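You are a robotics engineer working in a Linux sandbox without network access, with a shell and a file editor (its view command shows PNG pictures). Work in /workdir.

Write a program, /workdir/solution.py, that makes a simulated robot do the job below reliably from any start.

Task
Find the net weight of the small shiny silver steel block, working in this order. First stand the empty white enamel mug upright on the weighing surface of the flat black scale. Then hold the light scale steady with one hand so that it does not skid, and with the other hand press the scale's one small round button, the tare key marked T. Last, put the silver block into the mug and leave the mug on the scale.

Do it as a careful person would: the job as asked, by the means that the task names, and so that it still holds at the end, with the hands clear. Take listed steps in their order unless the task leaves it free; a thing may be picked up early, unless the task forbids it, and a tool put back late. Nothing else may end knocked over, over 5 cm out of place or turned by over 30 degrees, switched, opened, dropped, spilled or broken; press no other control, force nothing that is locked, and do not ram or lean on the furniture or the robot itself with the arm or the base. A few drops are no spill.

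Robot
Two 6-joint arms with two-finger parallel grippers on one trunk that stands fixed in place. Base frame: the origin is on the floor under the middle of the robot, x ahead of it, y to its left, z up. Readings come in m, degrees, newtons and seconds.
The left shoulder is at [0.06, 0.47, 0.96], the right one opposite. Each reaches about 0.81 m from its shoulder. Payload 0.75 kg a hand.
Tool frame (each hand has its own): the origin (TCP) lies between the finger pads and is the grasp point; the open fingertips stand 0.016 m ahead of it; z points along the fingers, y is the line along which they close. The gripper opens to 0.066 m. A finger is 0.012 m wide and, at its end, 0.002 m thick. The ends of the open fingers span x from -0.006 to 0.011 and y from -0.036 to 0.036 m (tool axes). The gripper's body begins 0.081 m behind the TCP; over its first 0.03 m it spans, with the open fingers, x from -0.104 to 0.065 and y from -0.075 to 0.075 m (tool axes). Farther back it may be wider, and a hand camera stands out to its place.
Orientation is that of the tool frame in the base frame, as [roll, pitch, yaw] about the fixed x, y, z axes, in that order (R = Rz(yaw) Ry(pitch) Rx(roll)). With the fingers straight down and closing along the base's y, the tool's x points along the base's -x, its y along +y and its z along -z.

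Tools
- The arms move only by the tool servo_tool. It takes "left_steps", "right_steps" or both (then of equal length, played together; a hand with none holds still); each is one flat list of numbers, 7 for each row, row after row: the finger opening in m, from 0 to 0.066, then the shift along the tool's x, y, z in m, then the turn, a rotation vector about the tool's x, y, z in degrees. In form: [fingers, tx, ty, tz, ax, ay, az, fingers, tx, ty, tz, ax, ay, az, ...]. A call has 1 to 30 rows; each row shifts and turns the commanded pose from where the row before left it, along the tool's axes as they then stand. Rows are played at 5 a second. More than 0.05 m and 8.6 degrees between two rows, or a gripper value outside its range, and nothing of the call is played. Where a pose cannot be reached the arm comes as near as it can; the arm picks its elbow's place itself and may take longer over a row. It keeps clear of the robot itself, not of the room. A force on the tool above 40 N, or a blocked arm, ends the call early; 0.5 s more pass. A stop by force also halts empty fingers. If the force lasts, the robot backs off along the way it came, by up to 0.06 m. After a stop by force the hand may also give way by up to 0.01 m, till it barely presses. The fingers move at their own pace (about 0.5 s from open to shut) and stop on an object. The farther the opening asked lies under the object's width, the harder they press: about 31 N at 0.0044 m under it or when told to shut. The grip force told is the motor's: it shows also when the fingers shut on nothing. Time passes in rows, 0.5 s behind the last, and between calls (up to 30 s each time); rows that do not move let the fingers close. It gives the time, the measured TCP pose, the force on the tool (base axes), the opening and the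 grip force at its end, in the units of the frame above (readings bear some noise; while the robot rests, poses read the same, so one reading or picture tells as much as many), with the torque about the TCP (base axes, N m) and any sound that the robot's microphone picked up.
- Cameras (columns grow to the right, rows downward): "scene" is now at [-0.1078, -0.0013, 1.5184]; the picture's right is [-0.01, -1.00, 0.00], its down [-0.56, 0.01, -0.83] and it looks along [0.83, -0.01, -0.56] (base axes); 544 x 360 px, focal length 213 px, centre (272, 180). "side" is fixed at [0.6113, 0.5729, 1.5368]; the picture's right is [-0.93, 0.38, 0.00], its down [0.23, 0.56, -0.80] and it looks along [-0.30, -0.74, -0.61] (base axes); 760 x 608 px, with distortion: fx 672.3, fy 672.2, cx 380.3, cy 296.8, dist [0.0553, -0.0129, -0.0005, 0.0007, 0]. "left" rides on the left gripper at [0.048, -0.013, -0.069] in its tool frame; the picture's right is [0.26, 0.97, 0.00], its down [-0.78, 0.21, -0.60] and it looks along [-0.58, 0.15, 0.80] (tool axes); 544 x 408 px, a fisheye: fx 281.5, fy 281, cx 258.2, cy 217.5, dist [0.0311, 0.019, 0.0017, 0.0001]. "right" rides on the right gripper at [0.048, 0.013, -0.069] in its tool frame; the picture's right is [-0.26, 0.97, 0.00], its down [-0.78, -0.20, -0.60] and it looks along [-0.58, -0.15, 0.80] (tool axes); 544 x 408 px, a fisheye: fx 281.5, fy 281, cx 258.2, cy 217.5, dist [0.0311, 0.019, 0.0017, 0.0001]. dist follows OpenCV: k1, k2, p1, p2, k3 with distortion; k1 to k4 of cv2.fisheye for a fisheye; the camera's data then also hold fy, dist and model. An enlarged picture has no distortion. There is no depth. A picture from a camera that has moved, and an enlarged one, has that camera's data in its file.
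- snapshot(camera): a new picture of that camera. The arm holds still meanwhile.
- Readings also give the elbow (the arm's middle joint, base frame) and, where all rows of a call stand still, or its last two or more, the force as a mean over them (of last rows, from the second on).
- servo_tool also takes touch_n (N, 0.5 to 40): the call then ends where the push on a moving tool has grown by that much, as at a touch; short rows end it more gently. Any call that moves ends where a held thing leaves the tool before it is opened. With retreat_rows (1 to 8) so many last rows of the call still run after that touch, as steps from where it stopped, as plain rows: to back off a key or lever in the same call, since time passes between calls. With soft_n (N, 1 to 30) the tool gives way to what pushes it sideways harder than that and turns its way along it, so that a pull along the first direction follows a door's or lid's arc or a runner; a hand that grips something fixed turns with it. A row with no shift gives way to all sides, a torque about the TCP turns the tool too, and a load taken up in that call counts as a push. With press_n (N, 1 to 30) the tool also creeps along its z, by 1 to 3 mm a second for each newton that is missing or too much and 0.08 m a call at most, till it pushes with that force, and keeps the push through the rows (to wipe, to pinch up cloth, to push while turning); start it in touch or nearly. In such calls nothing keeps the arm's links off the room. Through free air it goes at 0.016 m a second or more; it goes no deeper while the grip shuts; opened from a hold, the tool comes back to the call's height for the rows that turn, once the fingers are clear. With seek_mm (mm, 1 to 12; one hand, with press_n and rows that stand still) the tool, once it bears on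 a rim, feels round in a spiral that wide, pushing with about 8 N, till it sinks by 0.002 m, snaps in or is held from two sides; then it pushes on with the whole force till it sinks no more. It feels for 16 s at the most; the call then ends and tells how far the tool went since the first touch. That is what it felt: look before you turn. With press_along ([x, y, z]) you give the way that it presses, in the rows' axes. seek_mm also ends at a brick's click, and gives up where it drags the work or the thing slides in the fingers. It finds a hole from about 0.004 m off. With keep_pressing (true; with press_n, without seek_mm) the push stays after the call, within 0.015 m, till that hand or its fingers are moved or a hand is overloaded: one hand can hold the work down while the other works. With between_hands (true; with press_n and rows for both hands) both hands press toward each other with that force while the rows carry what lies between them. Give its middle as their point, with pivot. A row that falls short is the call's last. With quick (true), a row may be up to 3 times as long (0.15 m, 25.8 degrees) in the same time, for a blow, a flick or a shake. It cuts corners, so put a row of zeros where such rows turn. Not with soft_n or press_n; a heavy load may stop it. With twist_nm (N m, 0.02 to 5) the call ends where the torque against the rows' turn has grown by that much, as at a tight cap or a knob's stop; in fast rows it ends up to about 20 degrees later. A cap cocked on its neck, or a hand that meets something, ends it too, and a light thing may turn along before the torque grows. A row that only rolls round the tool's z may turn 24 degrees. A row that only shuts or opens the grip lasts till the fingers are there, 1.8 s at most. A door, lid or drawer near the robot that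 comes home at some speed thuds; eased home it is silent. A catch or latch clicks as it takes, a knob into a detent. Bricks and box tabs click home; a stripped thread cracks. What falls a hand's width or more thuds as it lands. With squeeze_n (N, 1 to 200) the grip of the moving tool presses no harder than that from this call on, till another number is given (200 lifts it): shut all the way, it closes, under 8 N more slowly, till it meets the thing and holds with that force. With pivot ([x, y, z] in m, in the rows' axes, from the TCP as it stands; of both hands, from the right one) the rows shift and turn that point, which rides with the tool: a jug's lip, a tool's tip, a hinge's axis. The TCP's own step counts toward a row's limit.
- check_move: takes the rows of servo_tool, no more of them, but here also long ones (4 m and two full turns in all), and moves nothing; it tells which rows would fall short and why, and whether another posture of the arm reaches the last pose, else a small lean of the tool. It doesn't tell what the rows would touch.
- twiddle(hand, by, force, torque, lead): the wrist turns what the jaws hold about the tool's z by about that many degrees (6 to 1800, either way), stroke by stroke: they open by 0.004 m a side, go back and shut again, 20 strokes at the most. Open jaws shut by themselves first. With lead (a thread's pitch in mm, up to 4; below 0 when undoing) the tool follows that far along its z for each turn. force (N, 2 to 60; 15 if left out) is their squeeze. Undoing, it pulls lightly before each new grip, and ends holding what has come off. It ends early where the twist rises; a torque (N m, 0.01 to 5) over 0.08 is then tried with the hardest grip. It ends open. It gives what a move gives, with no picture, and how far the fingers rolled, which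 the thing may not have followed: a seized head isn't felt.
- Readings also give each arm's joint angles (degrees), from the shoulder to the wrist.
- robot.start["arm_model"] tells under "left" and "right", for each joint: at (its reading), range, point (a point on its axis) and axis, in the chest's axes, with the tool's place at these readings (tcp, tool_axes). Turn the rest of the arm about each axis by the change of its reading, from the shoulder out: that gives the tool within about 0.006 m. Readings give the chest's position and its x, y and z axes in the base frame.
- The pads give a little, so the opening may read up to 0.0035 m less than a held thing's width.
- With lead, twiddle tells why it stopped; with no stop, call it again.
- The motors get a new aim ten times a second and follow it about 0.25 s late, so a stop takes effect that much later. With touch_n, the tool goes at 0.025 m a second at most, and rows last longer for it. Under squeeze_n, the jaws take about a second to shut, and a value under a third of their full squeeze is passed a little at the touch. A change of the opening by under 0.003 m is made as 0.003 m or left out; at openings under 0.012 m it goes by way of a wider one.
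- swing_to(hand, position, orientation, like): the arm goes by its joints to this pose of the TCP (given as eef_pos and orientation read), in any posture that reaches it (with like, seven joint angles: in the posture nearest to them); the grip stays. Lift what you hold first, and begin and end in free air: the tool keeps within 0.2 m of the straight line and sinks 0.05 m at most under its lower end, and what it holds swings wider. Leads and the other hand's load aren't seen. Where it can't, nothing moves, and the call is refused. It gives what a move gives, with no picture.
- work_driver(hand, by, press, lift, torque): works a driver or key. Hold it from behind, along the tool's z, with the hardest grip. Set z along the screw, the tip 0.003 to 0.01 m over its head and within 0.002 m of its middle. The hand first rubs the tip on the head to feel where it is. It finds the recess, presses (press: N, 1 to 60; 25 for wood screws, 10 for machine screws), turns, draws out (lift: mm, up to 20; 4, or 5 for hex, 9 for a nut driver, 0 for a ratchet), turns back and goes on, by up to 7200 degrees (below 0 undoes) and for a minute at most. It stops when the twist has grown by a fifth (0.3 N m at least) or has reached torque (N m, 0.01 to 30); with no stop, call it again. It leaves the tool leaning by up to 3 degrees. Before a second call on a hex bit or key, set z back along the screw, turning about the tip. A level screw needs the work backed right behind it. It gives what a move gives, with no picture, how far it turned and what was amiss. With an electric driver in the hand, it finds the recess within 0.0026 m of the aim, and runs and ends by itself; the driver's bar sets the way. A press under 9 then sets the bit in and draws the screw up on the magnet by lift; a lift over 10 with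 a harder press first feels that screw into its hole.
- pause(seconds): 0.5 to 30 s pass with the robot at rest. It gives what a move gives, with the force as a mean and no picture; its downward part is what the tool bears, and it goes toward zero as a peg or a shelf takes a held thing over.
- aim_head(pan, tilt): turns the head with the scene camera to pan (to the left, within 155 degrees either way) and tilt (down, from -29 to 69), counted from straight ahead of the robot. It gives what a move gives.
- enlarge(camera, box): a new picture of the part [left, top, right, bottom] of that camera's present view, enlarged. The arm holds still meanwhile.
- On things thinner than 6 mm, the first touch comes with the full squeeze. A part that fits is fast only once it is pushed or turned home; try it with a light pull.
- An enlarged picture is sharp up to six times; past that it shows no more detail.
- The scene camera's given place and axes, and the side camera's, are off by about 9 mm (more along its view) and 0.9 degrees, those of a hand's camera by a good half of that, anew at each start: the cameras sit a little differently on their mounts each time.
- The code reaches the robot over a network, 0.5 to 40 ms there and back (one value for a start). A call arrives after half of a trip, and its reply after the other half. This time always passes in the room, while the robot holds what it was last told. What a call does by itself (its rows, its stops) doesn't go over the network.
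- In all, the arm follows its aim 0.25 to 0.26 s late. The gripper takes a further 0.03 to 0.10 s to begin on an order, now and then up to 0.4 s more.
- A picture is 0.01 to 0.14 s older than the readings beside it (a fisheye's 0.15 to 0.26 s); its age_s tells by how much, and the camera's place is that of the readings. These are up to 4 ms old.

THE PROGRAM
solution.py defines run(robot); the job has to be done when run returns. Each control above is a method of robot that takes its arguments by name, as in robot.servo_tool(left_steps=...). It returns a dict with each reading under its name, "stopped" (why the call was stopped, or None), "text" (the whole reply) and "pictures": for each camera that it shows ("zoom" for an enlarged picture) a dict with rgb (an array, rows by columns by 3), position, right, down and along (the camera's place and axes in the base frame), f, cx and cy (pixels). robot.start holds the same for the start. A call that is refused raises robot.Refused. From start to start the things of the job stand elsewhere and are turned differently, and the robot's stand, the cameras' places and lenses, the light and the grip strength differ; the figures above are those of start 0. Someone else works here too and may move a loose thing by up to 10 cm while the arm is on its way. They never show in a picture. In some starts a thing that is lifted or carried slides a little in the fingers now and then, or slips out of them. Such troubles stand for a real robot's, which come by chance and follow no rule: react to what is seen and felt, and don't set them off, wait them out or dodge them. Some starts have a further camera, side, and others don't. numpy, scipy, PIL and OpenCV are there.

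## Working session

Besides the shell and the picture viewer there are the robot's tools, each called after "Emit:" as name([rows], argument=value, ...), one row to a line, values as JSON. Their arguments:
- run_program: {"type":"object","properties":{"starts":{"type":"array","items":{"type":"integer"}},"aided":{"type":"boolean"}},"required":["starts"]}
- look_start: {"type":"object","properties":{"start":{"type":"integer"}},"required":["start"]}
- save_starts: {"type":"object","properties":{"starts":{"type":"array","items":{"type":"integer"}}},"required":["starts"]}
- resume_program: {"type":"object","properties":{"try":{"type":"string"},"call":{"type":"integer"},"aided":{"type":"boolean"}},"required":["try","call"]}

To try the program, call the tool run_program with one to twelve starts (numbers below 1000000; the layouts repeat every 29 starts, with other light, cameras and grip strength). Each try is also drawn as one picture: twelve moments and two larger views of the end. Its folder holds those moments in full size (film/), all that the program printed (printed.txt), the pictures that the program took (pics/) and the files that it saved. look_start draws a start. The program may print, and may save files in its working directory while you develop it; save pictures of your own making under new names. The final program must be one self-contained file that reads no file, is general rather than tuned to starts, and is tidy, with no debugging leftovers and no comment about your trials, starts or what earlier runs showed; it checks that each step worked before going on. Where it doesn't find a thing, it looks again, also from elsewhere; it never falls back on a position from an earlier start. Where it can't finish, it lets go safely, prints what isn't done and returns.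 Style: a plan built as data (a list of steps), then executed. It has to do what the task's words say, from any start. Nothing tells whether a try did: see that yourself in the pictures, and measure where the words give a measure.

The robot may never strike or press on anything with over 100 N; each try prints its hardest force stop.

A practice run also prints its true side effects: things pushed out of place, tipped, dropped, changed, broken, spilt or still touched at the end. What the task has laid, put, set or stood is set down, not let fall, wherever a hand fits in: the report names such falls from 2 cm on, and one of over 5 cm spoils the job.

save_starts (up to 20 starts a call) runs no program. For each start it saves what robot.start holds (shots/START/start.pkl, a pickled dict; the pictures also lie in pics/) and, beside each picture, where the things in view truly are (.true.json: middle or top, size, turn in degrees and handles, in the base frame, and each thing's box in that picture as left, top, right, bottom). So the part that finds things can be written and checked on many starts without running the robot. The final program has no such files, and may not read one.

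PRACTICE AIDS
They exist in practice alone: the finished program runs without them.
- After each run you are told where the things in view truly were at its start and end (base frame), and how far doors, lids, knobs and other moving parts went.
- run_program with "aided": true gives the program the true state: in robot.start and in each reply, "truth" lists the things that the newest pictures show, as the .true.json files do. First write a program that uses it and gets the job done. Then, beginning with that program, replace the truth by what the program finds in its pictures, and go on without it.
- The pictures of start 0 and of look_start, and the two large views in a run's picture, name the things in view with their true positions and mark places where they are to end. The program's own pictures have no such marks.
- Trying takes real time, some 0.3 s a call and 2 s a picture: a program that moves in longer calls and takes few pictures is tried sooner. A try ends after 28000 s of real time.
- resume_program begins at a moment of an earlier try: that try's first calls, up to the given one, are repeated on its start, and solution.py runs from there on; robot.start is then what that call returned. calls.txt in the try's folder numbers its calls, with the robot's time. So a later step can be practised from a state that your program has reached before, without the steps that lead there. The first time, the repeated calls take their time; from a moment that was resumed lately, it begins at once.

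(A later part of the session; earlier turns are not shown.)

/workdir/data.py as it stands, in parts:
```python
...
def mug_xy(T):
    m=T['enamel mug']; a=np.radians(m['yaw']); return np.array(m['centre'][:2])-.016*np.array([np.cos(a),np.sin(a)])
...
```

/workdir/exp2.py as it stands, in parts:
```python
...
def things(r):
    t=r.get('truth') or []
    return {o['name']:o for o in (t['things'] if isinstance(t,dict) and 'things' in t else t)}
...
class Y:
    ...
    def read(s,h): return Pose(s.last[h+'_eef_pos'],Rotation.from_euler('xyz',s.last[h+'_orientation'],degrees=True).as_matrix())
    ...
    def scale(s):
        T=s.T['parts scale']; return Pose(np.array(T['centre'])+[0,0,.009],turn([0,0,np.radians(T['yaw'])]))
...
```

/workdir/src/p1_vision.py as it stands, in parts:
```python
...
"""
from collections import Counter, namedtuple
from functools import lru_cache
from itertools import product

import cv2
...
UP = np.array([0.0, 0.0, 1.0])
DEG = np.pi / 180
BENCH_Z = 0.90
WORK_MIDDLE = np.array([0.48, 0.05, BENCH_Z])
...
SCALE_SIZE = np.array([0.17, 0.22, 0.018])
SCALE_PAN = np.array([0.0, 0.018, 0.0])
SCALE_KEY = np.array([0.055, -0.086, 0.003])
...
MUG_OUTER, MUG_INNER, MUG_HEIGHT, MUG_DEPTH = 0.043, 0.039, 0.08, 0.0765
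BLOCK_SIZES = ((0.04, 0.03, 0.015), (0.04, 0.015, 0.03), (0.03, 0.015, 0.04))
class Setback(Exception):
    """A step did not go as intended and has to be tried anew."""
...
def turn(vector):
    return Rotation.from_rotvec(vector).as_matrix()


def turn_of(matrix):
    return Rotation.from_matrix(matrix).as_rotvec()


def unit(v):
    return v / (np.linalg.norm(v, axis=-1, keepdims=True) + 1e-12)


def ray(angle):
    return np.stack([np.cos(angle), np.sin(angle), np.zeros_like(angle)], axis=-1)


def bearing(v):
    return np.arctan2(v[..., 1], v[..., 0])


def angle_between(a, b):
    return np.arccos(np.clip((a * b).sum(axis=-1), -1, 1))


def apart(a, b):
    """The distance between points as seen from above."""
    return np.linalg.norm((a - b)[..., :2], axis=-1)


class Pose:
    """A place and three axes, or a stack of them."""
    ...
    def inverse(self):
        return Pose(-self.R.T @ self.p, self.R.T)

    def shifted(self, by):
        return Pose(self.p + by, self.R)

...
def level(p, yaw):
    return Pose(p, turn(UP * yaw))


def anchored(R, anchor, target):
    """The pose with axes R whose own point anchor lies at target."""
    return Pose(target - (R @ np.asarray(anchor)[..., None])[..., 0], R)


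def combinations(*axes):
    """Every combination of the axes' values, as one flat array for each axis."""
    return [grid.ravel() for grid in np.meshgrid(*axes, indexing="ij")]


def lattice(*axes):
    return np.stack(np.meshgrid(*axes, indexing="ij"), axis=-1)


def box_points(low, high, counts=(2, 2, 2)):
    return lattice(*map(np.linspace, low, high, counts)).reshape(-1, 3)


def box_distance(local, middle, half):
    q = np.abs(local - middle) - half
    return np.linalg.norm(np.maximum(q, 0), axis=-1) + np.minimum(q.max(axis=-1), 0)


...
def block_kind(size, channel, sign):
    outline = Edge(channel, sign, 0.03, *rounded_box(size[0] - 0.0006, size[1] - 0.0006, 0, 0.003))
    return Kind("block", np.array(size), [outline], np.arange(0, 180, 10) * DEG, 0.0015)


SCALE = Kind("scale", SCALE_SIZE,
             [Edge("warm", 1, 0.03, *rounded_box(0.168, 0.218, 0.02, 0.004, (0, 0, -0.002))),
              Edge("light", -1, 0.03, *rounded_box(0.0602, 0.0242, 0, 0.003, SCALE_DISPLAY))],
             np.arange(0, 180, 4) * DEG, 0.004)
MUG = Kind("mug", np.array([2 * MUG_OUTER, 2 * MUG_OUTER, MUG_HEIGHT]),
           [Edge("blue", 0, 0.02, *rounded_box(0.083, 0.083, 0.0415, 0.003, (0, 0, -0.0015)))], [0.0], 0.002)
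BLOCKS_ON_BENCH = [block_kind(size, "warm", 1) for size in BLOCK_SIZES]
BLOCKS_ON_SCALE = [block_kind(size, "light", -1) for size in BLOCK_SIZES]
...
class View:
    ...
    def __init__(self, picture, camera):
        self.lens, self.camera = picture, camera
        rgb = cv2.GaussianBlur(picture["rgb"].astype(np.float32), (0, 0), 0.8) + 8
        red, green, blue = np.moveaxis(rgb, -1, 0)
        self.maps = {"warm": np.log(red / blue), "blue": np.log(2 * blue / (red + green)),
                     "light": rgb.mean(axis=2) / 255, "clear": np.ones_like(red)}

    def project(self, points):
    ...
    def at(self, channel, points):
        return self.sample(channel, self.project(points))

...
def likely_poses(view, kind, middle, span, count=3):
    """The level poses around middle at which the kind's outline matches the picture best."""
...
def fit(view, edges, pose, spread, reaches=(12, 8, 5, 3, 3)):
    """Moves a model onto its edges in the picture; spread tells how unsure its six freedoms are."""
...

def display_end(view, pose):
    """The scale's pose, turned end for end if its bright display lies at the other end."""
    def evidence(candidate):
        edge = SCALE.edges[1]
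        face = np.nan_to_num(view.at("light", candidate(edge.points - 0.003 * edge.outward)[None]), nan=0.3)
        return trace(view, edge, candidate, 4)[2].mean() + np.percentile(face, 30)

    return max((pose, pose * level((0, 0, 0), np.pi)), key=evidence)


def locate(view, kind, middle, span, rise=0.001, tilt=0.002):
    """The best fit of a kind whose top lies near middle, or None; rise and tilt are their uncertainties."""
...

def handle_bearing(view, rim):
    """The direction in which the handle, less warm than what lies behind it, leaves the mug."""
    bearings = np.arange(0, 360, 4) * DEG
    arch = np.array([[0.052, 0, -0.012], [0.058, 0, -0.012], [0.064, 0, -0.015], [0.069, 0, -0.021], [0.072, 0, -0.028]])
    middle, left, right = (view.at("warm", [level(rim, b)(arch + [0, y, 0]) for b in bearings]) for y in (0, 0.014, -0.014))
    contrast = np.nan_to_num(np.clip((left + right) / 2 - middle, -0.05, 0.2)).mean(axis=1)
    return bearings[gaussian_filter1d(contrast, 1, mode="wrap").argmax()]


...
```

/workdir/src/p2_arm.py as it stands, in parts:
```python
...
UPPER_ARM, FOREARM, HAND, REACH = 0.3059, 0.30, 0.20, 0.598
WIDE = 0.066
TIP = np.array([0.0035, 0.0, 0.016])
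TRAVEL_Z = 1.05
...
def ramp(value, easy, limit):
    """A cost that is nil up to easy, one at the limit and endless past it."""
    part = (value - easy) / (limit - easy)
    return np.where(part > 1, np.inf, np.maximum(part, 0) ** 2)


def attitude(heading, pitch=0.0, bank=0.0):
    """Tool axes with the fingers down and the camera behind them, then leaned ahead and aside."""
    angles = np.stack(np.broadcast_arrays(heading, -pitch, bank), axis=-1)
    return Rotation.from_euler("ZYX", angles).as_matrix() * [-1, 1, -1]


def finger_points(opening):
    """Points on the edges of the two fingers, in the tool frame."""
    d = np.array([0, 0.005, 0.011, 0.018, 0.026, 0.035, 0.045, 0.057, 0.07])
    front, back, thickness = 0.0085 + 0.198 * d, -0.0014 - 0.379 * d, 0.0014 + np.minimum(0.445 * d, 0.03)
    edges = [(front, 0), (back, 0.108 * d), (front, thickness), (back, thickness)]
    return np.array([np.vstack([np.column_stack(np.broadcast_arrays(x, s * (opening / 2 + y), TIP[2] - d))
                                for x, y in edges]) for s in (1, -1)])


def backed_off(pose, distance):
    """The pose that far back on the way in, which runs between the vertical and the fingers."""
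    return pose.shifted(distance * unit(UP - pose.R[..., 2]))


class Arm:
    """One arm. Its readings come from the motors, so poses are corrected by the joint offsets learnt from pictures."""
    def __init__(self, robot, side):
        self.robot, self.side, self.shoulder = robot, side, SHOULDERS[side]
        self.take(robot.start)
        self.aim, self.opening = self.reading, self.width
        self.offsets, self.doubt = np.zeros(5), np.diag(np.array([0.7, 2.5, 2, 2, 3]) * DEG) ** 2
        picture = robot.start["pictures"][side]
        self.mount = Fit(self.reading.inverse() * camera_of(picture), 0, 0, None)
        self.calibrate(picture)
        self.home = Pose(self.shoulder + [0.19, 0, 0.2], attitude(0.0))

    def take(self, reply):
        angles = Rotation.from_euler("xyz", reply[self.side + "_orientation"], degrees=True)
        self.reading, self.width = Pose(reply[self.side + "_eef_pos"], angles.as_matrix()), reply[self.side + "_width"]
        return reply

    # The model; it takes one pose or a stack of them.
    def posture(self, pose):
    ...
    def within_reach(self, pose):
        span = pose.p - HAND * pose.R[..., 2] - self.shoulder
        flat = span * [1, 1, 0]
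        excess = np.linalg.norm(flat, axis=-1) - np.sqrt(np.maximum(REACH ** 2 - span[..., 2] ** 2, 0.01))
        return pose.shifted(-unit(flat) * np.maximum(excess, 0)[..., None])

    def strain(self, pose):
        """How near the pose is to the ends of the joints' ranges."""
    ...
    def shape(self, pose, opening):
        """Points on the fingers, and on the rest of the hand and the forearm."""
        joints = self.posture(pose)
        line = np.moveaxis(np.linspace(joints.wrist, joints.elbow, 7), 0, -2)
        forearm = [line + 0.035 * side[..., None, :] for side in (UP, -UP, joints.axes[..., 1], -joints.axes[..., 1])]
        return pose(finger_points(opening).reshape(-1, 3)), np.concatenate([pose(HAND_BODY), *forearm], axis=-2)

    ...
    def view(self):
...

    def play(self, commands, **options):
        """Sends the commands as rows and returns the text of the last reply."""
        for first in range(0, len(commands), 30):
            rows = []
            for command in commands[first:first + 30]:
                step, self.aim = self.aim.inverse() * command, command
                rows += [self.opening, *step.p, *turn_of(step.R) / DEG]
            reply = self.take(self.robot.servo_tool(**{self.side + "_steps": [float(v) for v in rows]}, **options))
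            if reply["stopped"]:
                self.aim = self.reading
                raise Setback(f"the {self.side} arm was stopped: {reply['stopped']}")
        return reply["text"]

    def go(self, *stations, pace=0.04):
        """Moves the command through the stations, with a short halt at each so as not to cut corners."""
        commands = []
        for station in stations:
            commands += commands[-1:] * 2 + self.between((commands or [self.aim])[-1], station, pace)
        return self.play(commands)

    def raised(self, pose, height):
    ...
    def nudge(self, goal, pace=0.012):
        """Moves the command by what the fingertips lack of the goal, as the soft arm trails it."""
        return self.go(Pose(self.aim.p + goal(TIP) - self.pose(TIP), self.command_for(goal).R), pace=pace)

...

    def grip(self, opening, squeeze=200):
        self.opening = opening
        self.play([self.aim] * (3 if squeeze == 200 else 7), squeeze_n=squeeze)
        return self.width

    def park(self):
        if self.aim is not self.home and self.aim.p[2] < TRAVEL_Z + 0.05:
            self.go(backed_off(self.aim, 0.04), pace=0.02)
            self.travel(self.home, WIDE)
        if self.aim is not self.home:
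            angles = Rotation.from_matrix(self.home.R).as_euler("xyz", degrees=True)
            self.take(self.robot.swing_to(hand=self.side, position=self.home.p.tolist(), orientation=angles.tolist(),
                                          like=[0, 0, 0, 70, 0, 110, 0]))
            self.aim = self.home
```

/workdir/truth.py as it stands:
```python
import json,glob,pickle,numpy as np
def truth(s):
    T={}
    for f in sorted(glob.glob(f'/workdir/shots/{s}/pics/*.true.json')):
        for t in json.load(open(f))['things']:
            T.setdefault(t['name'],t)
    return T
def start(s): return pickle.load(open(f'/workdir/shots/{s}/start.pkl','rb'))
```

View /tmp/a.png

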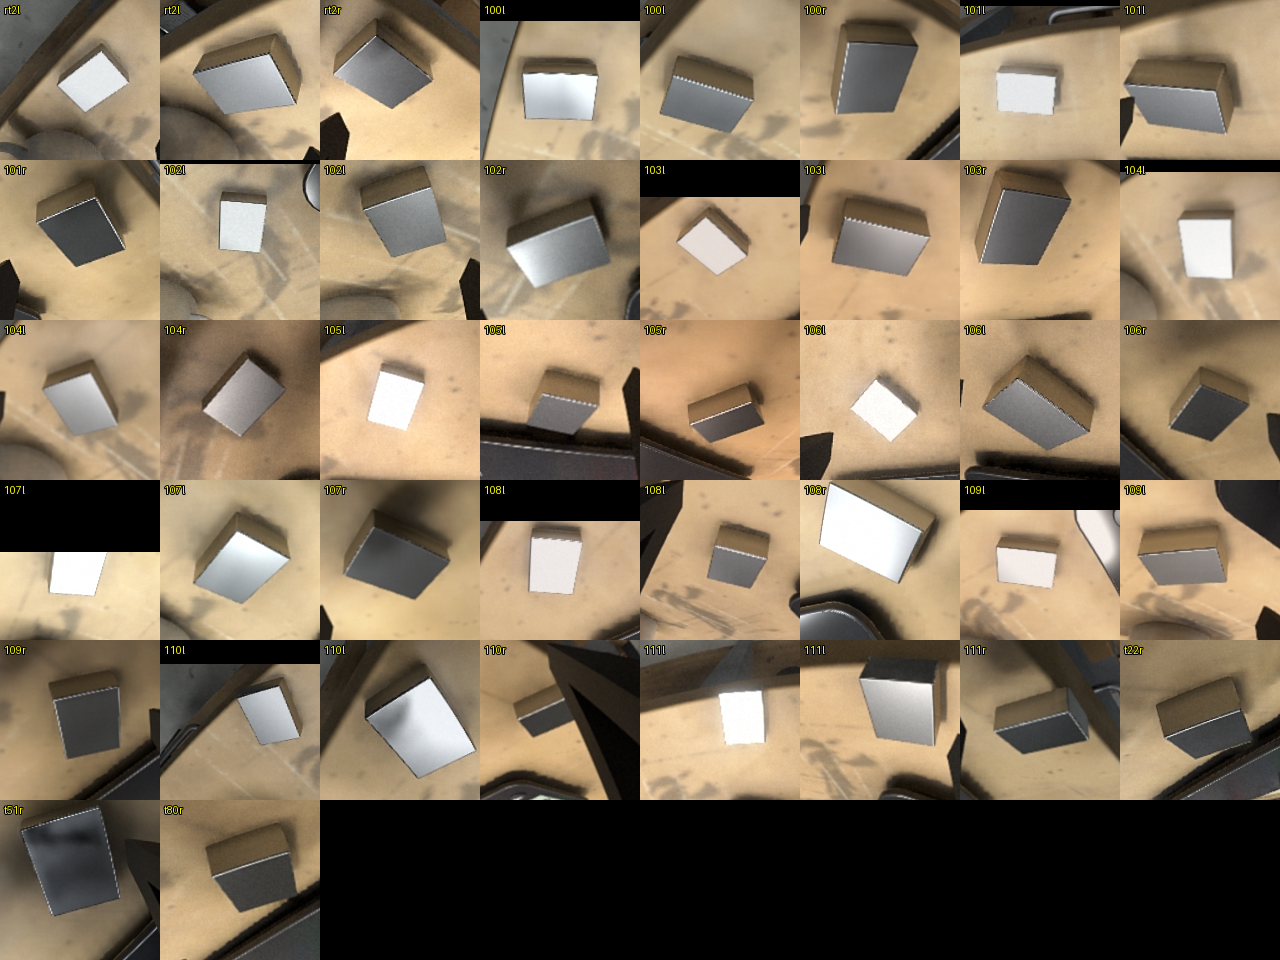

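```bash
cd /workdir; python3 - <<'EOF'
s=open('/workdir/src/p1_vision.py').read()
s=s.replace('''from collections import Counter, namedtuple
from functools import lru_cache
from itertools import product
''','''from collections import Counter, namedtuple
''')
s=s.replace('''        self.maps = {"warm": np.log(red / blue), "blue": np.log(2 * blue / (red + green)),
                     "light": rgb.mean(axis=2) / 255, "clear": np.ones_like(red)}
''','''        warm, light = np.log(red / blue), rgb.mean(axis=2) / 255
        self.maps = {"warm": warm, "light": light, "dull": warm - 0.2 * light, "red": np.log(red / green),
                     "blue": np.log(2 * blue / (red + green)), "clear": np.ones_like(red)}
''')
s=s.replace('block_kind(size, "warm", 1)','block_kind(size, "dull", 1)')
old=s[s.index("def display_end("):s.index("def handle_bearing(")]
new='''def locate(view, kind, middle, span, rise=0.002, tilt=0.002):
    """The best fit of a kind's outline near middle, or None; rise and tilt are the doubts about its top."""
    spread = [0.02, 0.02, rise, tilt, tilt, 0.1]
    fits = []
    for pose in likely_poses(view, kind, middle, span):
        pixels = np.ptp(view.project(pose(np.eye(3) * (2 * kind.step + 0.1 * tilt))), axis=0).max()
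        found = fit(view, kind.edges[:1], pose, spread, np.geomspace(np.clip(pixels, 4, 24), 3, 5).round())
        if found.share > 0.6 and found.count > 0.25 * len(kind.edges[0].points):
            fits.append(found)
    return max(fits, key=lambda f: f.share * f.count, default=None)


def display_evidence(view, scale):
    """How much the picture speaks for the bright display lying where this pose of the scale puts it."""
    edge = SCALE.edges[1]
    face = np.nan_to_num(view.at("light", scale(edge.points - 0.003 * edge.outward)[None]), nan=0.3)
    found = fit(view, [edge], scale, [0.002, 0.002, 1e-4, 1e-3, 1e-3, 0.01], (6, 3))
    return (found.count / len(edge.points)) ** 2 + 0.2 * np.percentile(face, 30)


def mark_bench(view):
    """Adds two maps to a view from above: the bare wood, and the bulky things on it that are not hidden."""
    maps = view.maps
    ground = WORK_MIDDLE + lattice(np.arange(-0.12, 0.15, 0.01), np.arange(-0.35, 0.35, 0.01), [0])[:, :, 0]
    warm, red, light = (np.nanmedian(view.at(name, ground)) for name in ("warm", "red", "light"))
    wood = (maps["warm"] > 0.55 * warm) & (np.abs(maps["red"] - red / warm * maps["warm"]) < 0.12)
    wood &= maps["light"] > 0.4 * light
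    outline = max(cv2.findContours(wood.astype(np.uint8), cv2.RETR_EXTERNAL, cv2.CHAIN_APPROX_SIMPLE)[0], key=cv2.contourArea)
    top = cv2.erode(cv2.fillConvexPoly(np.zeros(wood.shape, np.uint8), cv2.convexHull(outline), 1), np.ones((7, 7)))
    foreign = cv2.morphologyEx(top * (~wood & (maps["clear"] > 0)), cv2.MORPH_OPEN, np.ones((5, 5)))
    _, labels, stats, _ = cv2.connectedComponentsWithStats(foreign)
    block_area = cv2.contourArea(cv2.convexHull(view.project(WORK_MIDDLE + box_points(0, [0.06, 0.06, 0.02])).astype(np.float32)))
    maps["wood"] = wood.astype(np.float32)
    maps["bulky"] = (foreign * (stats[labels, cv2.CC_STAT_AREA] > block_area)).astype(np.float32)


'''
s=s.replace(old,new)
s=s.replace('''def box_points(low, high, counts=(2, 2, 2)):
    return lattice(*map(np.linspace, low, high, counts)).reshape(-1, 3)''','''def box_points(low, high, counts=(2, 2, 2)):
    return lattice(*map(np.linspace, np.broadcast_to(low, 3), high, counts)).reshape(-1, 3)''')
open('/workdir/src/p1_vision.py','w').write(s)

s=open('/workdir/src/p2_arm.py').read()
s=s.replace('''def finger_points(opening):
    """Points on the edges of the two fingers, in the tool frame."""
    d = np.array([0, 0.005, 0.011, 0.018, 0.026, 0.035, 0.045, 0.057, 0.07])
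''','''def finger_points(opening, count=10):
    """Points on the edges of the two fingers, in the tool frame."""
    d = 0.07 * np.linspace(0, 1, count) ** 1.3
''')
s=s.replace('''        self.take(robot.start)
        self.aim, self.opening = self.reading, self.width
''','''        self.clicks = 0
        self.take(robot.start)
        self.aim, self.opening, self.squeeze = self.reading, self.width, FULL_SQUEEZE
''')
s=s.replace('WIDE = 0.066\n','WIDE, FULL_SQUEEZE = 0.066, 200\n')
s=s.replace('''reply[self.side + "_width"]
        return reply
''','''reply[self.side + "_width"]
        self.clicks += "click" in reply["text"].partition("heard")[2]
''')
old=s[s.index("    def play("):s.index("    def go(")]
new='''    def play(self, commands, **options):
        for first in range(0, len(commands), 30):
            rows = []
            for command in commands[first:first + 30]:
                step, self.aim = self.aim.inverse() * command, command
                rows += [self.opening, *step.p, *turn_of(step.R) / DEG]
            reply = self.robot.servo_tool(**{self.side + "_steps": [float(v) for v in rows]}, **options)
            self.take(reply)
            if reply["stopped"]:
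                self.aim = self.reading
                raise Setback(f"the {self.side} arm was stopped: {reply['stopped']}")

'''
s=s.replace(old,new)
s=s.replace("        return self.play(commands)\n","        self.play(commands)\n").replace("        return self.go(Pose(","        self.go(Pose(")
old=s[s.index("    def grip("):s.index("    def park(")]
new='''    def grip(self, opening, squeeze=FULL_SQUEEZE):
        options = {} if squeeze == self.squeeze else {"squeeze_n": squeeze}
        self.opening, self.squeeze = opening, squeeze
        self.play([self.aim] * (3 if squeeze == FULL_SQUEEZE else 7), **options)

'''
s=s.replace(old,new)
open('/workdir/src/p2_arm.py','w').write(s)
EOF
cat > src/p3_bench.py <<'EOF'


# ------------------------------------------------------------------------------------------- bench

GRID_STEP = 0.01
GRID = lattice(np.arange(0.2, 0.85, GRID_STEP), np.arange(-0.55, 0.6, GRID_STEP), BENCH_Z + np.arange(0, 0.3, GRID_STEP))

Choice = namedtuple("Choice", "cost index")


class Bench:
    """What is known of the things on the bench, as the hand that last looked at the scale sees it."""

    def __init__(self):
        self.poses, self.kinds = {}, {"scale": SCALE, "mug": MUG}
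        self.end_evidence = 0.0
        self.grid_corner = GRID[0, 0, 0]
        self.to_clutter = self.to_bare_edge = np.ones(GRID.shape[:3])

    @property
    def z(self):
        return self.poses["scale"].p[2] - SCALE_SIZE[2] if "scale" in self.poses else BENCH_Z

    def shift(self, by):
        self.poses = {name: pose.shifted(by) for name, pose in self.poses.items()}
        self.grid_corner = self.grid_corner + by

    def on_scale(self, place, margin=0.0):
        return (np.abs(self.poses["scale"].inverse()(place)[:2]) < SCALE_SIZE[:2] / 2 - margin).all()

    def ground(self, place):
        """The height of what a thing at this place stands on."""
        return self.z + SCALE_SIZE[2] * self.on_scale(place)

    def hide(self, view, name):
        if name in self.poses:
            outline, height = self.kinds[name].edges[0], self.kinds[name].size[2]
            top = self.poses[name](outline.points + 0.004 * outline.outward)
            view.hide(np.vstack([top + 0.003 * UP, top - height * UP]))
        if name == "mug" and name in self.poses:
            view.hide(self.poses[name](box_points((0.04, -0.013, -0.07), (0.08, 0.013, -0.005))))

    def right_way_round(self, view, scale):
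        """The scale's pose with the display at the end that this and all earlier pictures speak for."""
        ends = [scale, scale * level((0, 0, 0), np.pi)]
        if "scale" in self.poses and np.cos(scale.yaw - self.poses["scale"].yaw) < 0:
            ends.reverse()
        total = self.end_evidence + display_evidence(view, ends[0]) - display_evidence(view, ends[1])
        self.end_evidence = abs(total)
        return ends[int(total < 0)]

    def map_clutter(self, view):
        """Takes as clutter whatever could stand, from the bench up, behind the bulky things in the view."""
        mark_bench(view)
        bulky, wood = (view.at(name, GRID.reshape(len(GRID), -1, 3)).reshape(GRID.shape[:3]) > 0.5 for name in ("bulky", "wood"))
        standing = np.cumprod(bulky, axis=2).astype(bool)
        standing[-1, -1] = True
        self.grid_corner = GRID[0, 0, 0]
        self.to_clutter = GRID_STEP * distance_transform_edt(~standing)
        self.to_bare_edge = GRID_STEP * distance_transform_edt(wood[:, :, :1])

    def lookup(self, table, points):
        return map_coordinates(table, np.moveaxis((points - self.grid_corner) / GRID_STEP, -1, 0), order=1, mode="nearest")

    def distances(self, points):
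        """How far the points are from each of the things."""
        found = {"bench": points[..., 2] - self.z}
        for name, pose in self.poses.items():
            local, size = pose.inverse()(points), self.kinds[name].size
            if name == "mug":
                wall = np.abs(np.hypot(local[..., 0], local[..., 1]) - (MUG_OUTER + MUG_INNER) / 2) - 0.002
                found["mug"] = np.hypot(np.maximum(wall, 0), np.maximum(local[..., 2], 0))
                found["handle"] = box_distance(local, (0.059, 0, -0.038), np.array([0.017, 0.009, 0.03]))
            else:
                found[name] = box_distance(local, -UP * size[2] / 2, size / 2)
        return found

    def crowding(self, arm, poses, opening, touched=(), other=None):
        """The cost of how near the arm comes to things, in the poses and on its way down to them."""
        stages = [arm.shape(arm.within_reach(poses.shifted(UP * rise)), opening) for rise in (0, 0.04, 0.09)]
        cost = np.zeros(len(poses.p))
        for points, comfort, exempt in zip((np.hstack(part) for part in zip(*stages)), (0.012, 0.025), (("bench", *touched), ())):
            for name, distance in self.distances(points).items():
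                if name not in exempt:
                    cost += 4 * ramp(distance.min(axis=1), comfort * (0.5 if name == "bench" else 1), 0.001)
            overlap = np.maximum(1 - self.lookup(self.to_clutter, points) / (comfort + 0.015), 0) ** 2
            cost += 6 * overlap.max(axis=1) + 30 * overlap.mean(axis=1)
            if other is not None:
                cost += 4 * ramp(cKDTree(other).query(points, distance_upper_bound=0.08)[0].min(axis=1).clip(0, 1), 0.07, 0.025)
        return cost

    def cheapest(self, arm, poses, cost, opening, **surroundings):
        """The pose with the least sum of the given cost, the arm's strain and its crowding."""
        cost = cost + arm.strain(poses)
        order = np.argsort(cost)[:np.isfinite(cost).sum()]
        best = Choice(np.inf, 0)
        for first in range(0, len(order), 150):
            chunk = order[first:first + 150]
            if cost[chunk[0]] >= best.cost:
                break
            total = cost[chunk] + self.crowding(arm, poses[chunk], opening, **surroundings)
            best = min(best, Choice(total.min(), chunk[total.argmin()]))
        return best


# ---------------------------------------------------------------------------------------- planning

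HEADINGS = np.arange(0, 360, 10) * DEG
RELEASE_PLAY = 0.006

# Grips are tool poses in the frame of the thing that they hold.
Grips = namedtuple("Grips", "poses widths opening cost")
Move = namedtuple("Move", "cost arm grip width opening goal")
Tare = namedtuple("Tare", "cost holder pinch presser press")


def plan_view(bench, arm, target, distance):
    """A pose from which the hand's camera sees the target steeply and past the fingers and the mug; or None."""
    heading, pitch, slant, farther = combinations(HEADINGS[::2], np.arange(-20, 61, 10) * DEG,
                                                  np.array([15, 22, 29]) * DEG, [1, 1.25, 1.6, 2.1])
    sight = np.column_stack([-np.sin(slant), 0 * slant, np.cos(slant)])
    poses = anchored(attitude(heading, pitch), arm.mount.pose.p + sight * distance * farther[:, None], target)
    cameras = poses(arm.mount.pose.p)
    cost = 8 * ramp(angle_between(unit(cameras - target), UP), 0, 75 * DEG) + 1.5 * (farther - 1)
    cost += ramp(poses.p[:, 2], target[2] + 0.08, target[2] + 0.04)
    if "mug" in bench.poses and apart(bench.poses["mug"].p, target) > MUG_OUTER:
        line = np.linspace(target, cameras, 12, axis=1)
        cost += 5 * np.maximum(1 - bench.distances(line)["mug"].min(axis=1) / 0.03, 0)
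    choice = bench.cheapest(arm, poses, cost, WIDE)
    return poses[choice.index] if choice.cost < np.inf else None


def rim_grips():
    """Pinches of the mug's wall, with the part of the fingers below the rim centred on the tangent."""
    heading, pitch, side = combinations(HEADINGS, np.array([-24, -12, 0, 12, 22, 30, 37]) * DEG, [1, -1])
    R = attitude(heading, pitch)
    tips = 0.04 * side[:, None] * R[..., 1] + (0.0215 * np.tan(pitch) - 0.002)[:, None] * ray(heading) - 0.022 * UP
    return Grips(anchored(R, TIP, tips), np.full(len(R), 0.006), 0.044, (pitch / (30 * DEG)) ** 2)


def block_grips(size):
    """Grips across the block; slanted ones let it hang lower than the fingers later on."""
    quarter, pitch = combinations(np.arange(4), np.array([-40, -25, 0, 25, 38, 50]) * DEG)
    heading, slant = quarter * np.pi / 2, np.sin(pitch)
    tips = -0.004 * slant[:, None] * ray(heading) + (0.005 * np.abs(slant) - 0.012)[:, None] * UP
    widths = size[1 - quarter % 2]
    return Grips(anchored(attitude(heading, pitch), TIP, tips), widths, min(size[1] + 0.028, WIDE), 60 * (widths - size[1]))


def usable_grips(bench, arm, name):
    """The grips by which the arm can take a thing, with all that they cost."""
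    grips = rim_grips() if name == "mug" else block_grips(bench.kinds[name].size)
    poses = bench.poses[name] * grips.poses
    cost = grips.cost + arm.strain(poses) + 0.5 * arm.strain(backed_off(poses, 0.02))
    usable = np.isfinite(cost)
    if usable.any():
        cost[usable] += bench.crowding(arm, poses[usable], grips.opening, touched=[name])
    usable = np.isfinite(cost)
    return Grips(grips.poses[usable], grips.widths[usable], grips.opening, cost[usable])


def plan_move(bench, arm, name, spots, spot_cost):
    """The best way for the arm to take a thing and stand it on one of the spots, turned any way."""
    grips = usable_grips(bench, arm, name)
    grip, spot, yaw = combinations(np.argsort(grips.cost)[:40], np.argsort(spot_cost)[:12], HEADINGS)
    if not len(grip):
        return Move(np.inf, arm, *[None] * 4)
    R = turn(UP * yaw[:, None])
    tops = spots[spot] + UP * bench.kinds[name].size[2]
    goals = Pose(tops + (R @ grips.poses.p[grip][..., None])[..., 0], R @ grips.poses.R[grip])
    cost = grips.cost[grip] + spot_cost[spot] + 0.5 * arm.strain(backed_off(goals, 0.02))
    if name == "mug":
        cost += 2 * ramp(apart(tops + 0.075 * ray(yaw), bench.poses["scale"](SCALE_KEY)), 0.12, 0)
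    cost, i = bench.without(name).cheapest(arm, goals, cost, grips.opening)
    return Move(cost, arm, grips.poses[grip[i]], grips.widths[grip[i]], grips.opening, goals[i])


def plan_mug_to_pan(bench, arm):
    offsets = np.vstack([0 * UP, 0.012 * ray(np.arange(0, 360, 45) * DEG)])
    return plan_move(bench, arm, "mug", bench.poses["scale"](SCALE_PAN + offsets), 0.5 * offsets.any(axis=1))


def plan_hand_over(bench, arm, name, taker):
    """A move of the thing to a bare spot on the bench where the other arm reaches it well."""
    spots = GRID[::2, ::2, 0].reshape(-1, 3) - GRID[0, 0, 0] + bench.grid_corner
    radius = bench.kinds[name].size[0] / 2
    cost = 3 * ramp(bench.lookup(bench.to_bare_edge, spots) - radius, 0.04, 0.005)
    cost += sum(2 * ramp(apart(spots, each.shoulder), 0.5, 0.67) for each in (arm, taker))
    for other, distance in bench.without(name).distances(spots + 0.01 * UP).items():
        if other != "bench":
            cost += 3 * ramp(distance - radius, 0.04, 0.012)
    return plan_move(bench, arm, name, spots, cost)


def lowest_fit(grip, width, size, pitch):
    """The tool's place, from the middle of the rim, that brings a held block lowest into the mug at heading nil."""
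    R = attitude(0.0, pitch)
    fingers = finger_points(width + RELEASE_PLAY, 50).reshape(-1, 3) @ R.T
    block = grip.inverse()(box_points(-size / [2, 2, 1], size * [0.5, 0.5, 0])) @ R.T
    way_out = backed_off(Pose(R=R), 1).p
    for rim in np.arange(block[:, 2].min() + MUG_DEPTH - 0.004, block[:, 2].mean(), -0.002):
        inside = np.vstack([fingers[fingers[:, 2] < rim], block])
        entering = inside + np.maximum(rim - inside[:, 2:], 0) * way_out / way_out[2]
        middle, radius = cv2.minEnclosingCircle(np.vstack([inside, entering])[:, :2].astype(np.float32))
        if radius < MUG_INNER - 0.0015:
            return -np.array([*middle, rim]), MUG_DEPTH - rim + block[:, 2].mean() - BLOCK_SIZES[0][2] / 2
    return 0 * UP, np.inf


def plan_block_to_mug(bench, arm):
    """The grip on the block and the pose in the mug that leave it the least way to fall."""
    grips, pitches = usable_grips(bench, arm, "block"), np.arange(-32, 41, 8) * DEG
    if not len(grips.cost):
        return Move(np.inf, arm, *[None] * 4)
    fits = [lowest_fit(grip, width, bench.kinds["block"].size, pitch)
            for grip, width in zip(grips.poses, grips.widths) for pitch in pitches]
    grip, pitch, heading = combinations(np.arange(len(grips.cost)), pitches, HEADINGS)
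    places, falls = (np.repeat(values, len(HEADINGS), axis=0) for values in zip(*fits))
    goals = Pose(bench.poses["mug"].p + (turn(UP * heading[:, None]) @ places[..., None])[..., 0], attitude(heading, pitch))
    cost = grips.cost[grip] + 6 * ramp(falls, 0.015, 0.052) + arm.strain(backed_off(goals, 0.07))
    cost, i = bench.without("block").cheapest(arm, goals, cost, 0.03, touched=["mug"])
    return Move(cost, arm, grips.poses[grip[i]], grips.widths[grip[i]], grips.opening, goals[i])


def corner_pinches():
    """Pinches across the corners of the scale's plate, which do not weigh on it, in the scale's frame."""
    corner, skew, pitch, lift = combinations(np.arange(4), np.arange(-25, 26, 5) * DEG,
                                             np.array([-20, 0, 10, 20, 30, 40, 48, 54, 59, 63]) * DEG, [0, 0.004, 0.007])
    signs = np.array([[1, 1, 0], [-1, 1, 0], [-1, -1, 0], [1, -1, 0]])[corner]
    span = 0.046 - 0.006 * np.abs(pitch)
    cut = np.column_stack([np.sin(np.pi / 4 + skew), np.cos(np.pi / 4 + skew), 0 * skew])
    middles = signs * (SCALE_SIZE / 2 - 0.001 - cut * span[:, None] / 2) + UP * (lift[:, None] - 0.002)
    poses = anchored(attitude(bearing(-signs * cut[:, [1, 0, 2]]), pitch), [-0.0033, 0, 0.011], middles)
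    cost = 2 * (skew / (25 * DEG)) ** 2 + (pitch / (50 * DEG)) ** 2 + 200 * lift + np.where(lift > 0.008 * np.abs(pitch), np.inf, 0)
    return poses, cost, corner


def key_presses():
    """Poses with the lowest edge of the shut fingers on the middle of the key, in the scale's frame."""
    heading, pitch, bank = combinations(HEADINGS[::2], np.arange(-30, 61, 10) * DEG, np.arange(-40, 41, 10) * DEG)
    R = attitude(heading, pitch, bank)
    edges = TIP + np.clip(pitch / (10 * DEG), -1, 1)[:, None] * [0.005, 0, 0]
    return anchored(R, edges, SCALE_KEY), 3 * ramp(angle_between(R[..., 2], -UP), 0, 62 * DEG)


def plan_tare(bench, holder, presser):
    """The best corner for one hand to hold and the best way for the other to get at the key."""
    scale, (pinches, pinch_cost, corner), (presses, press_cost) = bench.poses["scale"], corner_pinches(), key_presses()
    best = Tare(np.inf, holder, None, presser, None)
    for c in range(4):
        hold = bench.cheapest(holder, scale * pinches, np.where(corner == c, pinch_cost, np.inf), WIDE, touched=["scale"])
        if hold.cost < best.cost:
            other = np.vstack(holder.shape(scale * pinches[hold.index], WIDE))
            press = bench.cheapest(presser, scale * presses, press_cost, 0.03, touched=["scale"], other=other)
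            if hold.cost + press.cost < best.cost:
                best = Tare(hold.cost + press.cost, holder, pinches[hold.index], presser, presses[press.index])
    return best
EOF
python3 - <<'EOF'
s=open('/workdir/src/p3_bench.py').read()
s=s.replace('''    def on_scale(self''','''    def without(self, name):
        rest = copy(self)
        rest.poses = {other: pose for other, pose in self.poses.items() if other != name}
        return rest

    def on_scale(self''')
open('/workdir/src/p3_bench.py','w').write(s)
s=open('/workdir/src/p1_vision.py').read()
s=s.replace('namedtuple\n\nimport cv2','namedtuple\nfrom copy import copy\n\nimport cv2')
open('/workdir/src/p1_vision.py','w').write(s)
EOF
cat > t4.py <<'EOF'
import sys
exec(''.join(open('src/'+f).read() for f in('p1_vision.py','p2_arm.py','p3_bench.py')))
from truth import *; from data import mug_xy; import time
np.set_printoptions(precision=1,suppress=True,linewidth=170)
class R: start=start(0)
L,Rt=Arm(R,'left'),Arm(R,'right')
def desc(a,P):
    if P is None: return '-'
    j=a.posture(P); z=P.R[:,2]
    return '%s[t%d r%d s%.3f]'%(a.side[0],angle_between(z,-UP)/DEG,j.roll/DEG,j.stretch)
def bench_of(s):
    T=truth(s); b=Bench()
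    b.poses['scale']=level([*T['parts scale']['centre'][:2],.918],T['parts scale']['yaw']*DEG)
    b.poses['mug']=level([*mug_xy(T),.98],T['enamel mug']['yaw']*DEG)
    b.poses['block']=level([*T['steel spacer block']['centre'][:2],.915],T['steel spacer block']['yaw']*DEG); b.kinds['block']=BLOCKS_ON_BENCH[0]
    b.to_bare_edge=(GRID[:,:,:1,0]-.33).clip(0,1)
    return b
if __name__=='__main__':
  for s in range(29):
    t0=time.time(); b=bench_of(s); out=[s]
    m=min((plan_mug_to_pan(b,a) for a in(L,Rt)),key=lambda m:m.cost)
    if m.cost>7:
        out+=['direct %.1f'%m.cost]; m=plan_hand_over(b,Rt,'mug',L); out+=['relay %.1f'%m.cost]
        b.poses['mug']=m.goal*m.grip.inverse(); m=plan_mug_to_pan(b,L)
    out+=['mug %.1f'%m.cost,desc(m.arm,b.poses['mug']*m.grip)]
    b.poses['mug']=m.goal*m.grip.inverse()
    t=min((plan_tare(b,*p) for p in((L,Rt),(Rt,L))),key=lambda m:m.cost); S=b.poses['scale']
    out+=['tare %.1f'%t.cost]+([desc(t.holder,S*t.pinch),desc(t.presser,S*t.press)] if t.cost<np.inf else [])
    m=min((plan_block_to_mug(b,a) for a in(L,Rt)),key=lambda m:m.cost)
    out+=['block %.1f'%m.cost]+([desc(m.arm,b.poses['block']*m.grip),desc(m.arm,m.goal),'fall %d'%(((m.goal*m.grip.inverse())([0,0,-.0075])[2]-.929)*1000)] if m.cost<np.inf else [])
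    print(*out,'%.1fs'%(time.time()-t0))
EOF
python3 t4.py
```

```text
0 direct inf relay 1.8 mug 2.0 l[t37 r20 s0.557] tare 2.6 l[t9 r28 s0.454] r[t41 r21 s0.545] block 4.3 l[t24 r118 s0.490] l[t31 r5 s0.534] fall 43 6.4s
1 mug 1.0 l[t30 r36 s0.534] tare 2.8 l[t9 r55 s0.475] r[t52 r16 s0.566] block 2.4 l[t39 r64 s0.388] l[t23 r0 s0.518] fall 37 4.5s
2 mug 2.6 l[t37 r20 s0.571] tare 2.2 l[t10 r1 s0.504] r[t43 r68 s0.568] block 5.1 l[t39 r109 s0.466] l[t40 r0 s0.539] fall 45 6.9s
3 mug 4.3 l[t36 r16 s0.596] tare 0.7 r[t30 r54 s0.546] l[t9 r94 s0.542] block 3.5 l[t39 r78 s0.541] l[t31 r4 s0.538] fall 41 5.4s
4 mug 3.2 l[t37 r18 s0.581] tare 0.4 r[t29 r4 s0.521] l[t9 r82 s0.432] block 5.1 l[t40 r75 s0.373] l[t24 r1 s0.522] fall 45 2.9s
5 mug 0.2 l[t12 r51 s0.530] tare inf block 1.9 l[t40 r28 s0.451] l[t15 r2 s0.517] fall 35 4.6s
6 mug 0.8 l[t21 r31 s0.547] tare 7.3 r[t53 r26 s0.571] l[t14 r48 s0.592] block 1.9 l[t39 r45 s0.363] l[t15 r4 s0.521] fall 35 3.6s
7 direct inf relay 1.8 mug 2.0 l[t37 r20 s0.557] tare 1.4 r[t47 r62 s0.546] l[t14 r101 s0.539] block 1.9 l[t37 r13 s0.429] l[t8 r40 s0.495] fall 34 5.3s
8 direct inf relay 1.8 mug 1.7 l[t36 r23 s0.546] tare 0.9 r[t29 r29 s0.550] l[t19 r54 s0.529] block 3.1 l[t24 r33 s0.529] l[t24 r1 s0.533] fall 40 5.0s
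9 direct inf relay 1.8 mug 1.7 l[t37 r0 s0.530] tare 2.8 r[t40 r8 s0.545] l[t43 r13 s0.566] block 5.8 l[t39 r100 s0.335] l[t40 r8 s0.551] fall 45 4.9s
10 mug 0.9 l[t21 r31 s0.552] tare 17.4 r[t58 r34 s0.598] l[t43 r36 s0.347] block 2.2 l[t39 r43 s0.549] l[t15 r4 s0.511] fall 35 5.4s
11 direct inf relay 1.8 mug 2.4 l[t37 r4 s0.560] tare 2.5 l[t9 r36 s0.483] r[t35 r35 s0.536] block 5.0 l[t39 r101 s0.413] l[t40 r0 s0.535] fall 45 7.5s
12 mug 2.5 l[t37 r30 s0.569] tare 1.5 r[t29 r14 s0.526] l[t35 r87 s0.536] block 3.2 l[t39 r61 s0.470] l[t24 r0 s0.554] fall 37 3.4s
13 direct inf relay 1.8 mug 2.0 l[t36 r20 s0.557] tare 0.2 r[t9 r23 s0.541] l[t9 r21 s0.526] block 4.1 l[t50 r99 s0.591] l[t8 r0 s0.502] fall 33 5.5s
14 direct inf relay 1.8 mug 1.7 l[t37 r23 s0.546] tare 2.0 r[t29 r7 s0.537] l[t35 r84 s0.563] block 4.4 l[t24 r46 s0.543] l[t31 r1 s0.553] fall 43 5.0s
15 direct inf relay 2.1 mug 1.3 l[t30 r27 s0.551] tare 2.1 l[t9 r87 s0.546] r[t43 r64 s0.563] block 4.8 l[t24 r11 s0.547] l[t15 r0 s0.544] fall 39 2.0s
16 mug 3.9 l[t37 r22 s0.589] tare 0.7 r[t40 r35 s0.529] l[t0 r14 s0.541] block 4.8 l[t39 r80 s0.464] l[t40 r13 s0.547] fall 45 5.5sTraceback (most recent call last):
  File "/workdir/t4.py", line 25, in <module>
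    out+=['mug %.1f'%m.cost,desc(m.arm,b.poses['mug']*m.grip)]
                                       ~~~~~~~~~~~~~~^~~~~~~
  File "<string>", line 77, in __mul__
AttributeError: 'NoneType' object has no attribute 'p'
```

```bash
cd /workdir; cat > t5.py <<'EOF'
from t4 import *
for s in range(29):
    b=bench_of(s); S=b.poses['scale']
    corners=S(np.array([[1,1,0],[-1,1,0],[-1,-1,0],[1,-1,0]])*[.079,.104,0])
    print(s,'pan L %.3f R %.3f'%tuple(apart(S(SCALE_PAN),a.shoulder) for a in(L,Rt)),'key L %.3f R %.3f'%tuple(apart(S(SCALE_KEY),a.shoulder) for a in(L,Rt)),'corners R',apart(corners,Rt.shoulder)*1000, 'mug L %.3f R %.3f'%tuple(apart(b.poses['mug'].p,a.shoulder) for a in(L,Rt)))
EOF
python3 t5.py
```

```text
0 pan L 0.588 R 0.756 key L 0.523 R 0.665 corners R [730.6 865.4 787.5 636.3] mug L 0.731 R 0.518
1 pan L 0.542 R 0.814 key L 0.614 R 0.725 corners R [914.7 889.8 682.4 714.6] mug L 0.602 R 0.504
2 pan L 0.618 R 0.722 key L 0.732 R 0.703 corners R [838.3 730.  582.9 713.9] mug L 0.664 R 0.445
3 pan L 0.590 R 0.692 key L 0.551 R 0.803 corners R [622.9 600.3 808.3 825.2] mug L 0.690 R 0.508
4 pan L 0.546 R 0.713 key L 0.433 R 0.761 corners R [596.5 712.4 857.  763.4] mug L 0.674 R 0.515
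5 pan L 0.514 R 0.921 key L 0.600 R 0.863 corners R [1035.3  964.6  776.5  862.7] mug L 0.542 R 0.668
6 pan L 0.519 R 0.868 key L 0.614 R 0.814 corners R [983.2 908.4 723.2 815.3] mug L 0.591 R 0.610
7 pan L 0.462 R 0.756 key L 0.543 R 0.840 corners R [816.2 660.  724.6 869.2] mug L 0.706 R 0.496
8 pan L 0.559 R 0.732 key L 0.565 R 0.850 corners R [701.2 620.1 813.7 877. ] mug L 0.704 R 0.492
9 pan L 0.630 R 0.773 key L 0.679 R 0.888 corners R [769.6 656.6 825.  917.4] mug L 0.723 R 0.573
10 pan L 0.507 R 0.870 key L 0.419 R 0.791 corners R [826.6 972.4 919.6 763.7] mug L 0.596 R 0.588
11 pan L 0.614 R 0.714 key L 0.538 R 0.636 corners R [673.8 817.9 765.3 608.9] mug L 0.763 R 0.470
12 pan L 0.580 R 0.715 key L 0.633 R 0.824 corners R [733.6 600.2 742.4 853.9] mug L 0.662 R 0.447
13 pan L 0.473 R 0.646 key L 0.510 R 0.746 corners R [685.9 538.  649.1 776.1] mug L 0.715 R 0.513
14 pan L 0.608 R 0.728 key L 0.661 R 0.839 corners R [740.3 612.5 763.2 869.2] mug L 0.715 R 0.476
15 pan L 0.546 R 0.814 key L 0.563 R 0.698 corners R [872.9 923.5 737.1 672.8] mug L 0.731 R 0.570
16 pan L 0.625 R 0.744 key L 0.508 R 0.759 corners R [633.4 777.1 876.5 752. ] mug L 0.683 R 0.500
17 pan L 0.600 R 0.713 key L 0.636 R 0.828 corners R [710.5 596.6 765.6 857.4] mug L 0.726 R 0.460
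18 pan L 0.653 R 0.690 key L 0.575 R 0.776 corners R [585.1 642.9 832.1 788.3] mug L 0.747 R 0.492
19 pan L 0.552 R 0.790 key L 0.458 R 0.856 corners R [676.  767.5 935.7 862.3] mug L 0.596 R 0.547
20 pan L 0.510 R 0.817 key L 0.621 R 0.788 corners R [933.7 832.5 674.8 796.2] mug L 0.573 R 0.546
21 pan L 0.550 R 0.748 key L 0.635 R 0.837 corners R [802.  647.7 726.2 866.6] mug L 0.682 R 0.440
22 pan L 0.509 R 0.697 key L 0.488 R 0.596 corners R [689.4 811.  709.1 566. ] mug L 0.702 R 0.480
23 pan L 0.620 R 0.714 key L 0.575 R 0.612 corners R [708.9 828.8 723.2 581.9] mug L 0.787 R 0.425
24 pan L 0.670 R 0.795 key L 0.581 R 0.711 corners R [758.6 900.5 838.5 683.8] mug L 0.746 R 0.570
25 pan L 0.646 R 0.810 key L 0.547 R 0.856 corners R [692.9 808.1 953.3 857.9] mug L 0.664 R 0.558
26 pan L 0.569 R 0.721 key L 0.630 R 0.826 corners R [749.  608.5 736.3 856. ] mug L 0.632 R 0.496
27 pan L 0.560 R 0.696 key L 0.646 R 0.779 corners R [760.2 603.2 661.9 807.6] mug L 0.714 R 0.467
28 pan L 0.511 R 0.898 key L 0.607 R 0.849 corners R [1013.7  931.7  752.7  852.1] mug L 0.551 R 0.567
```

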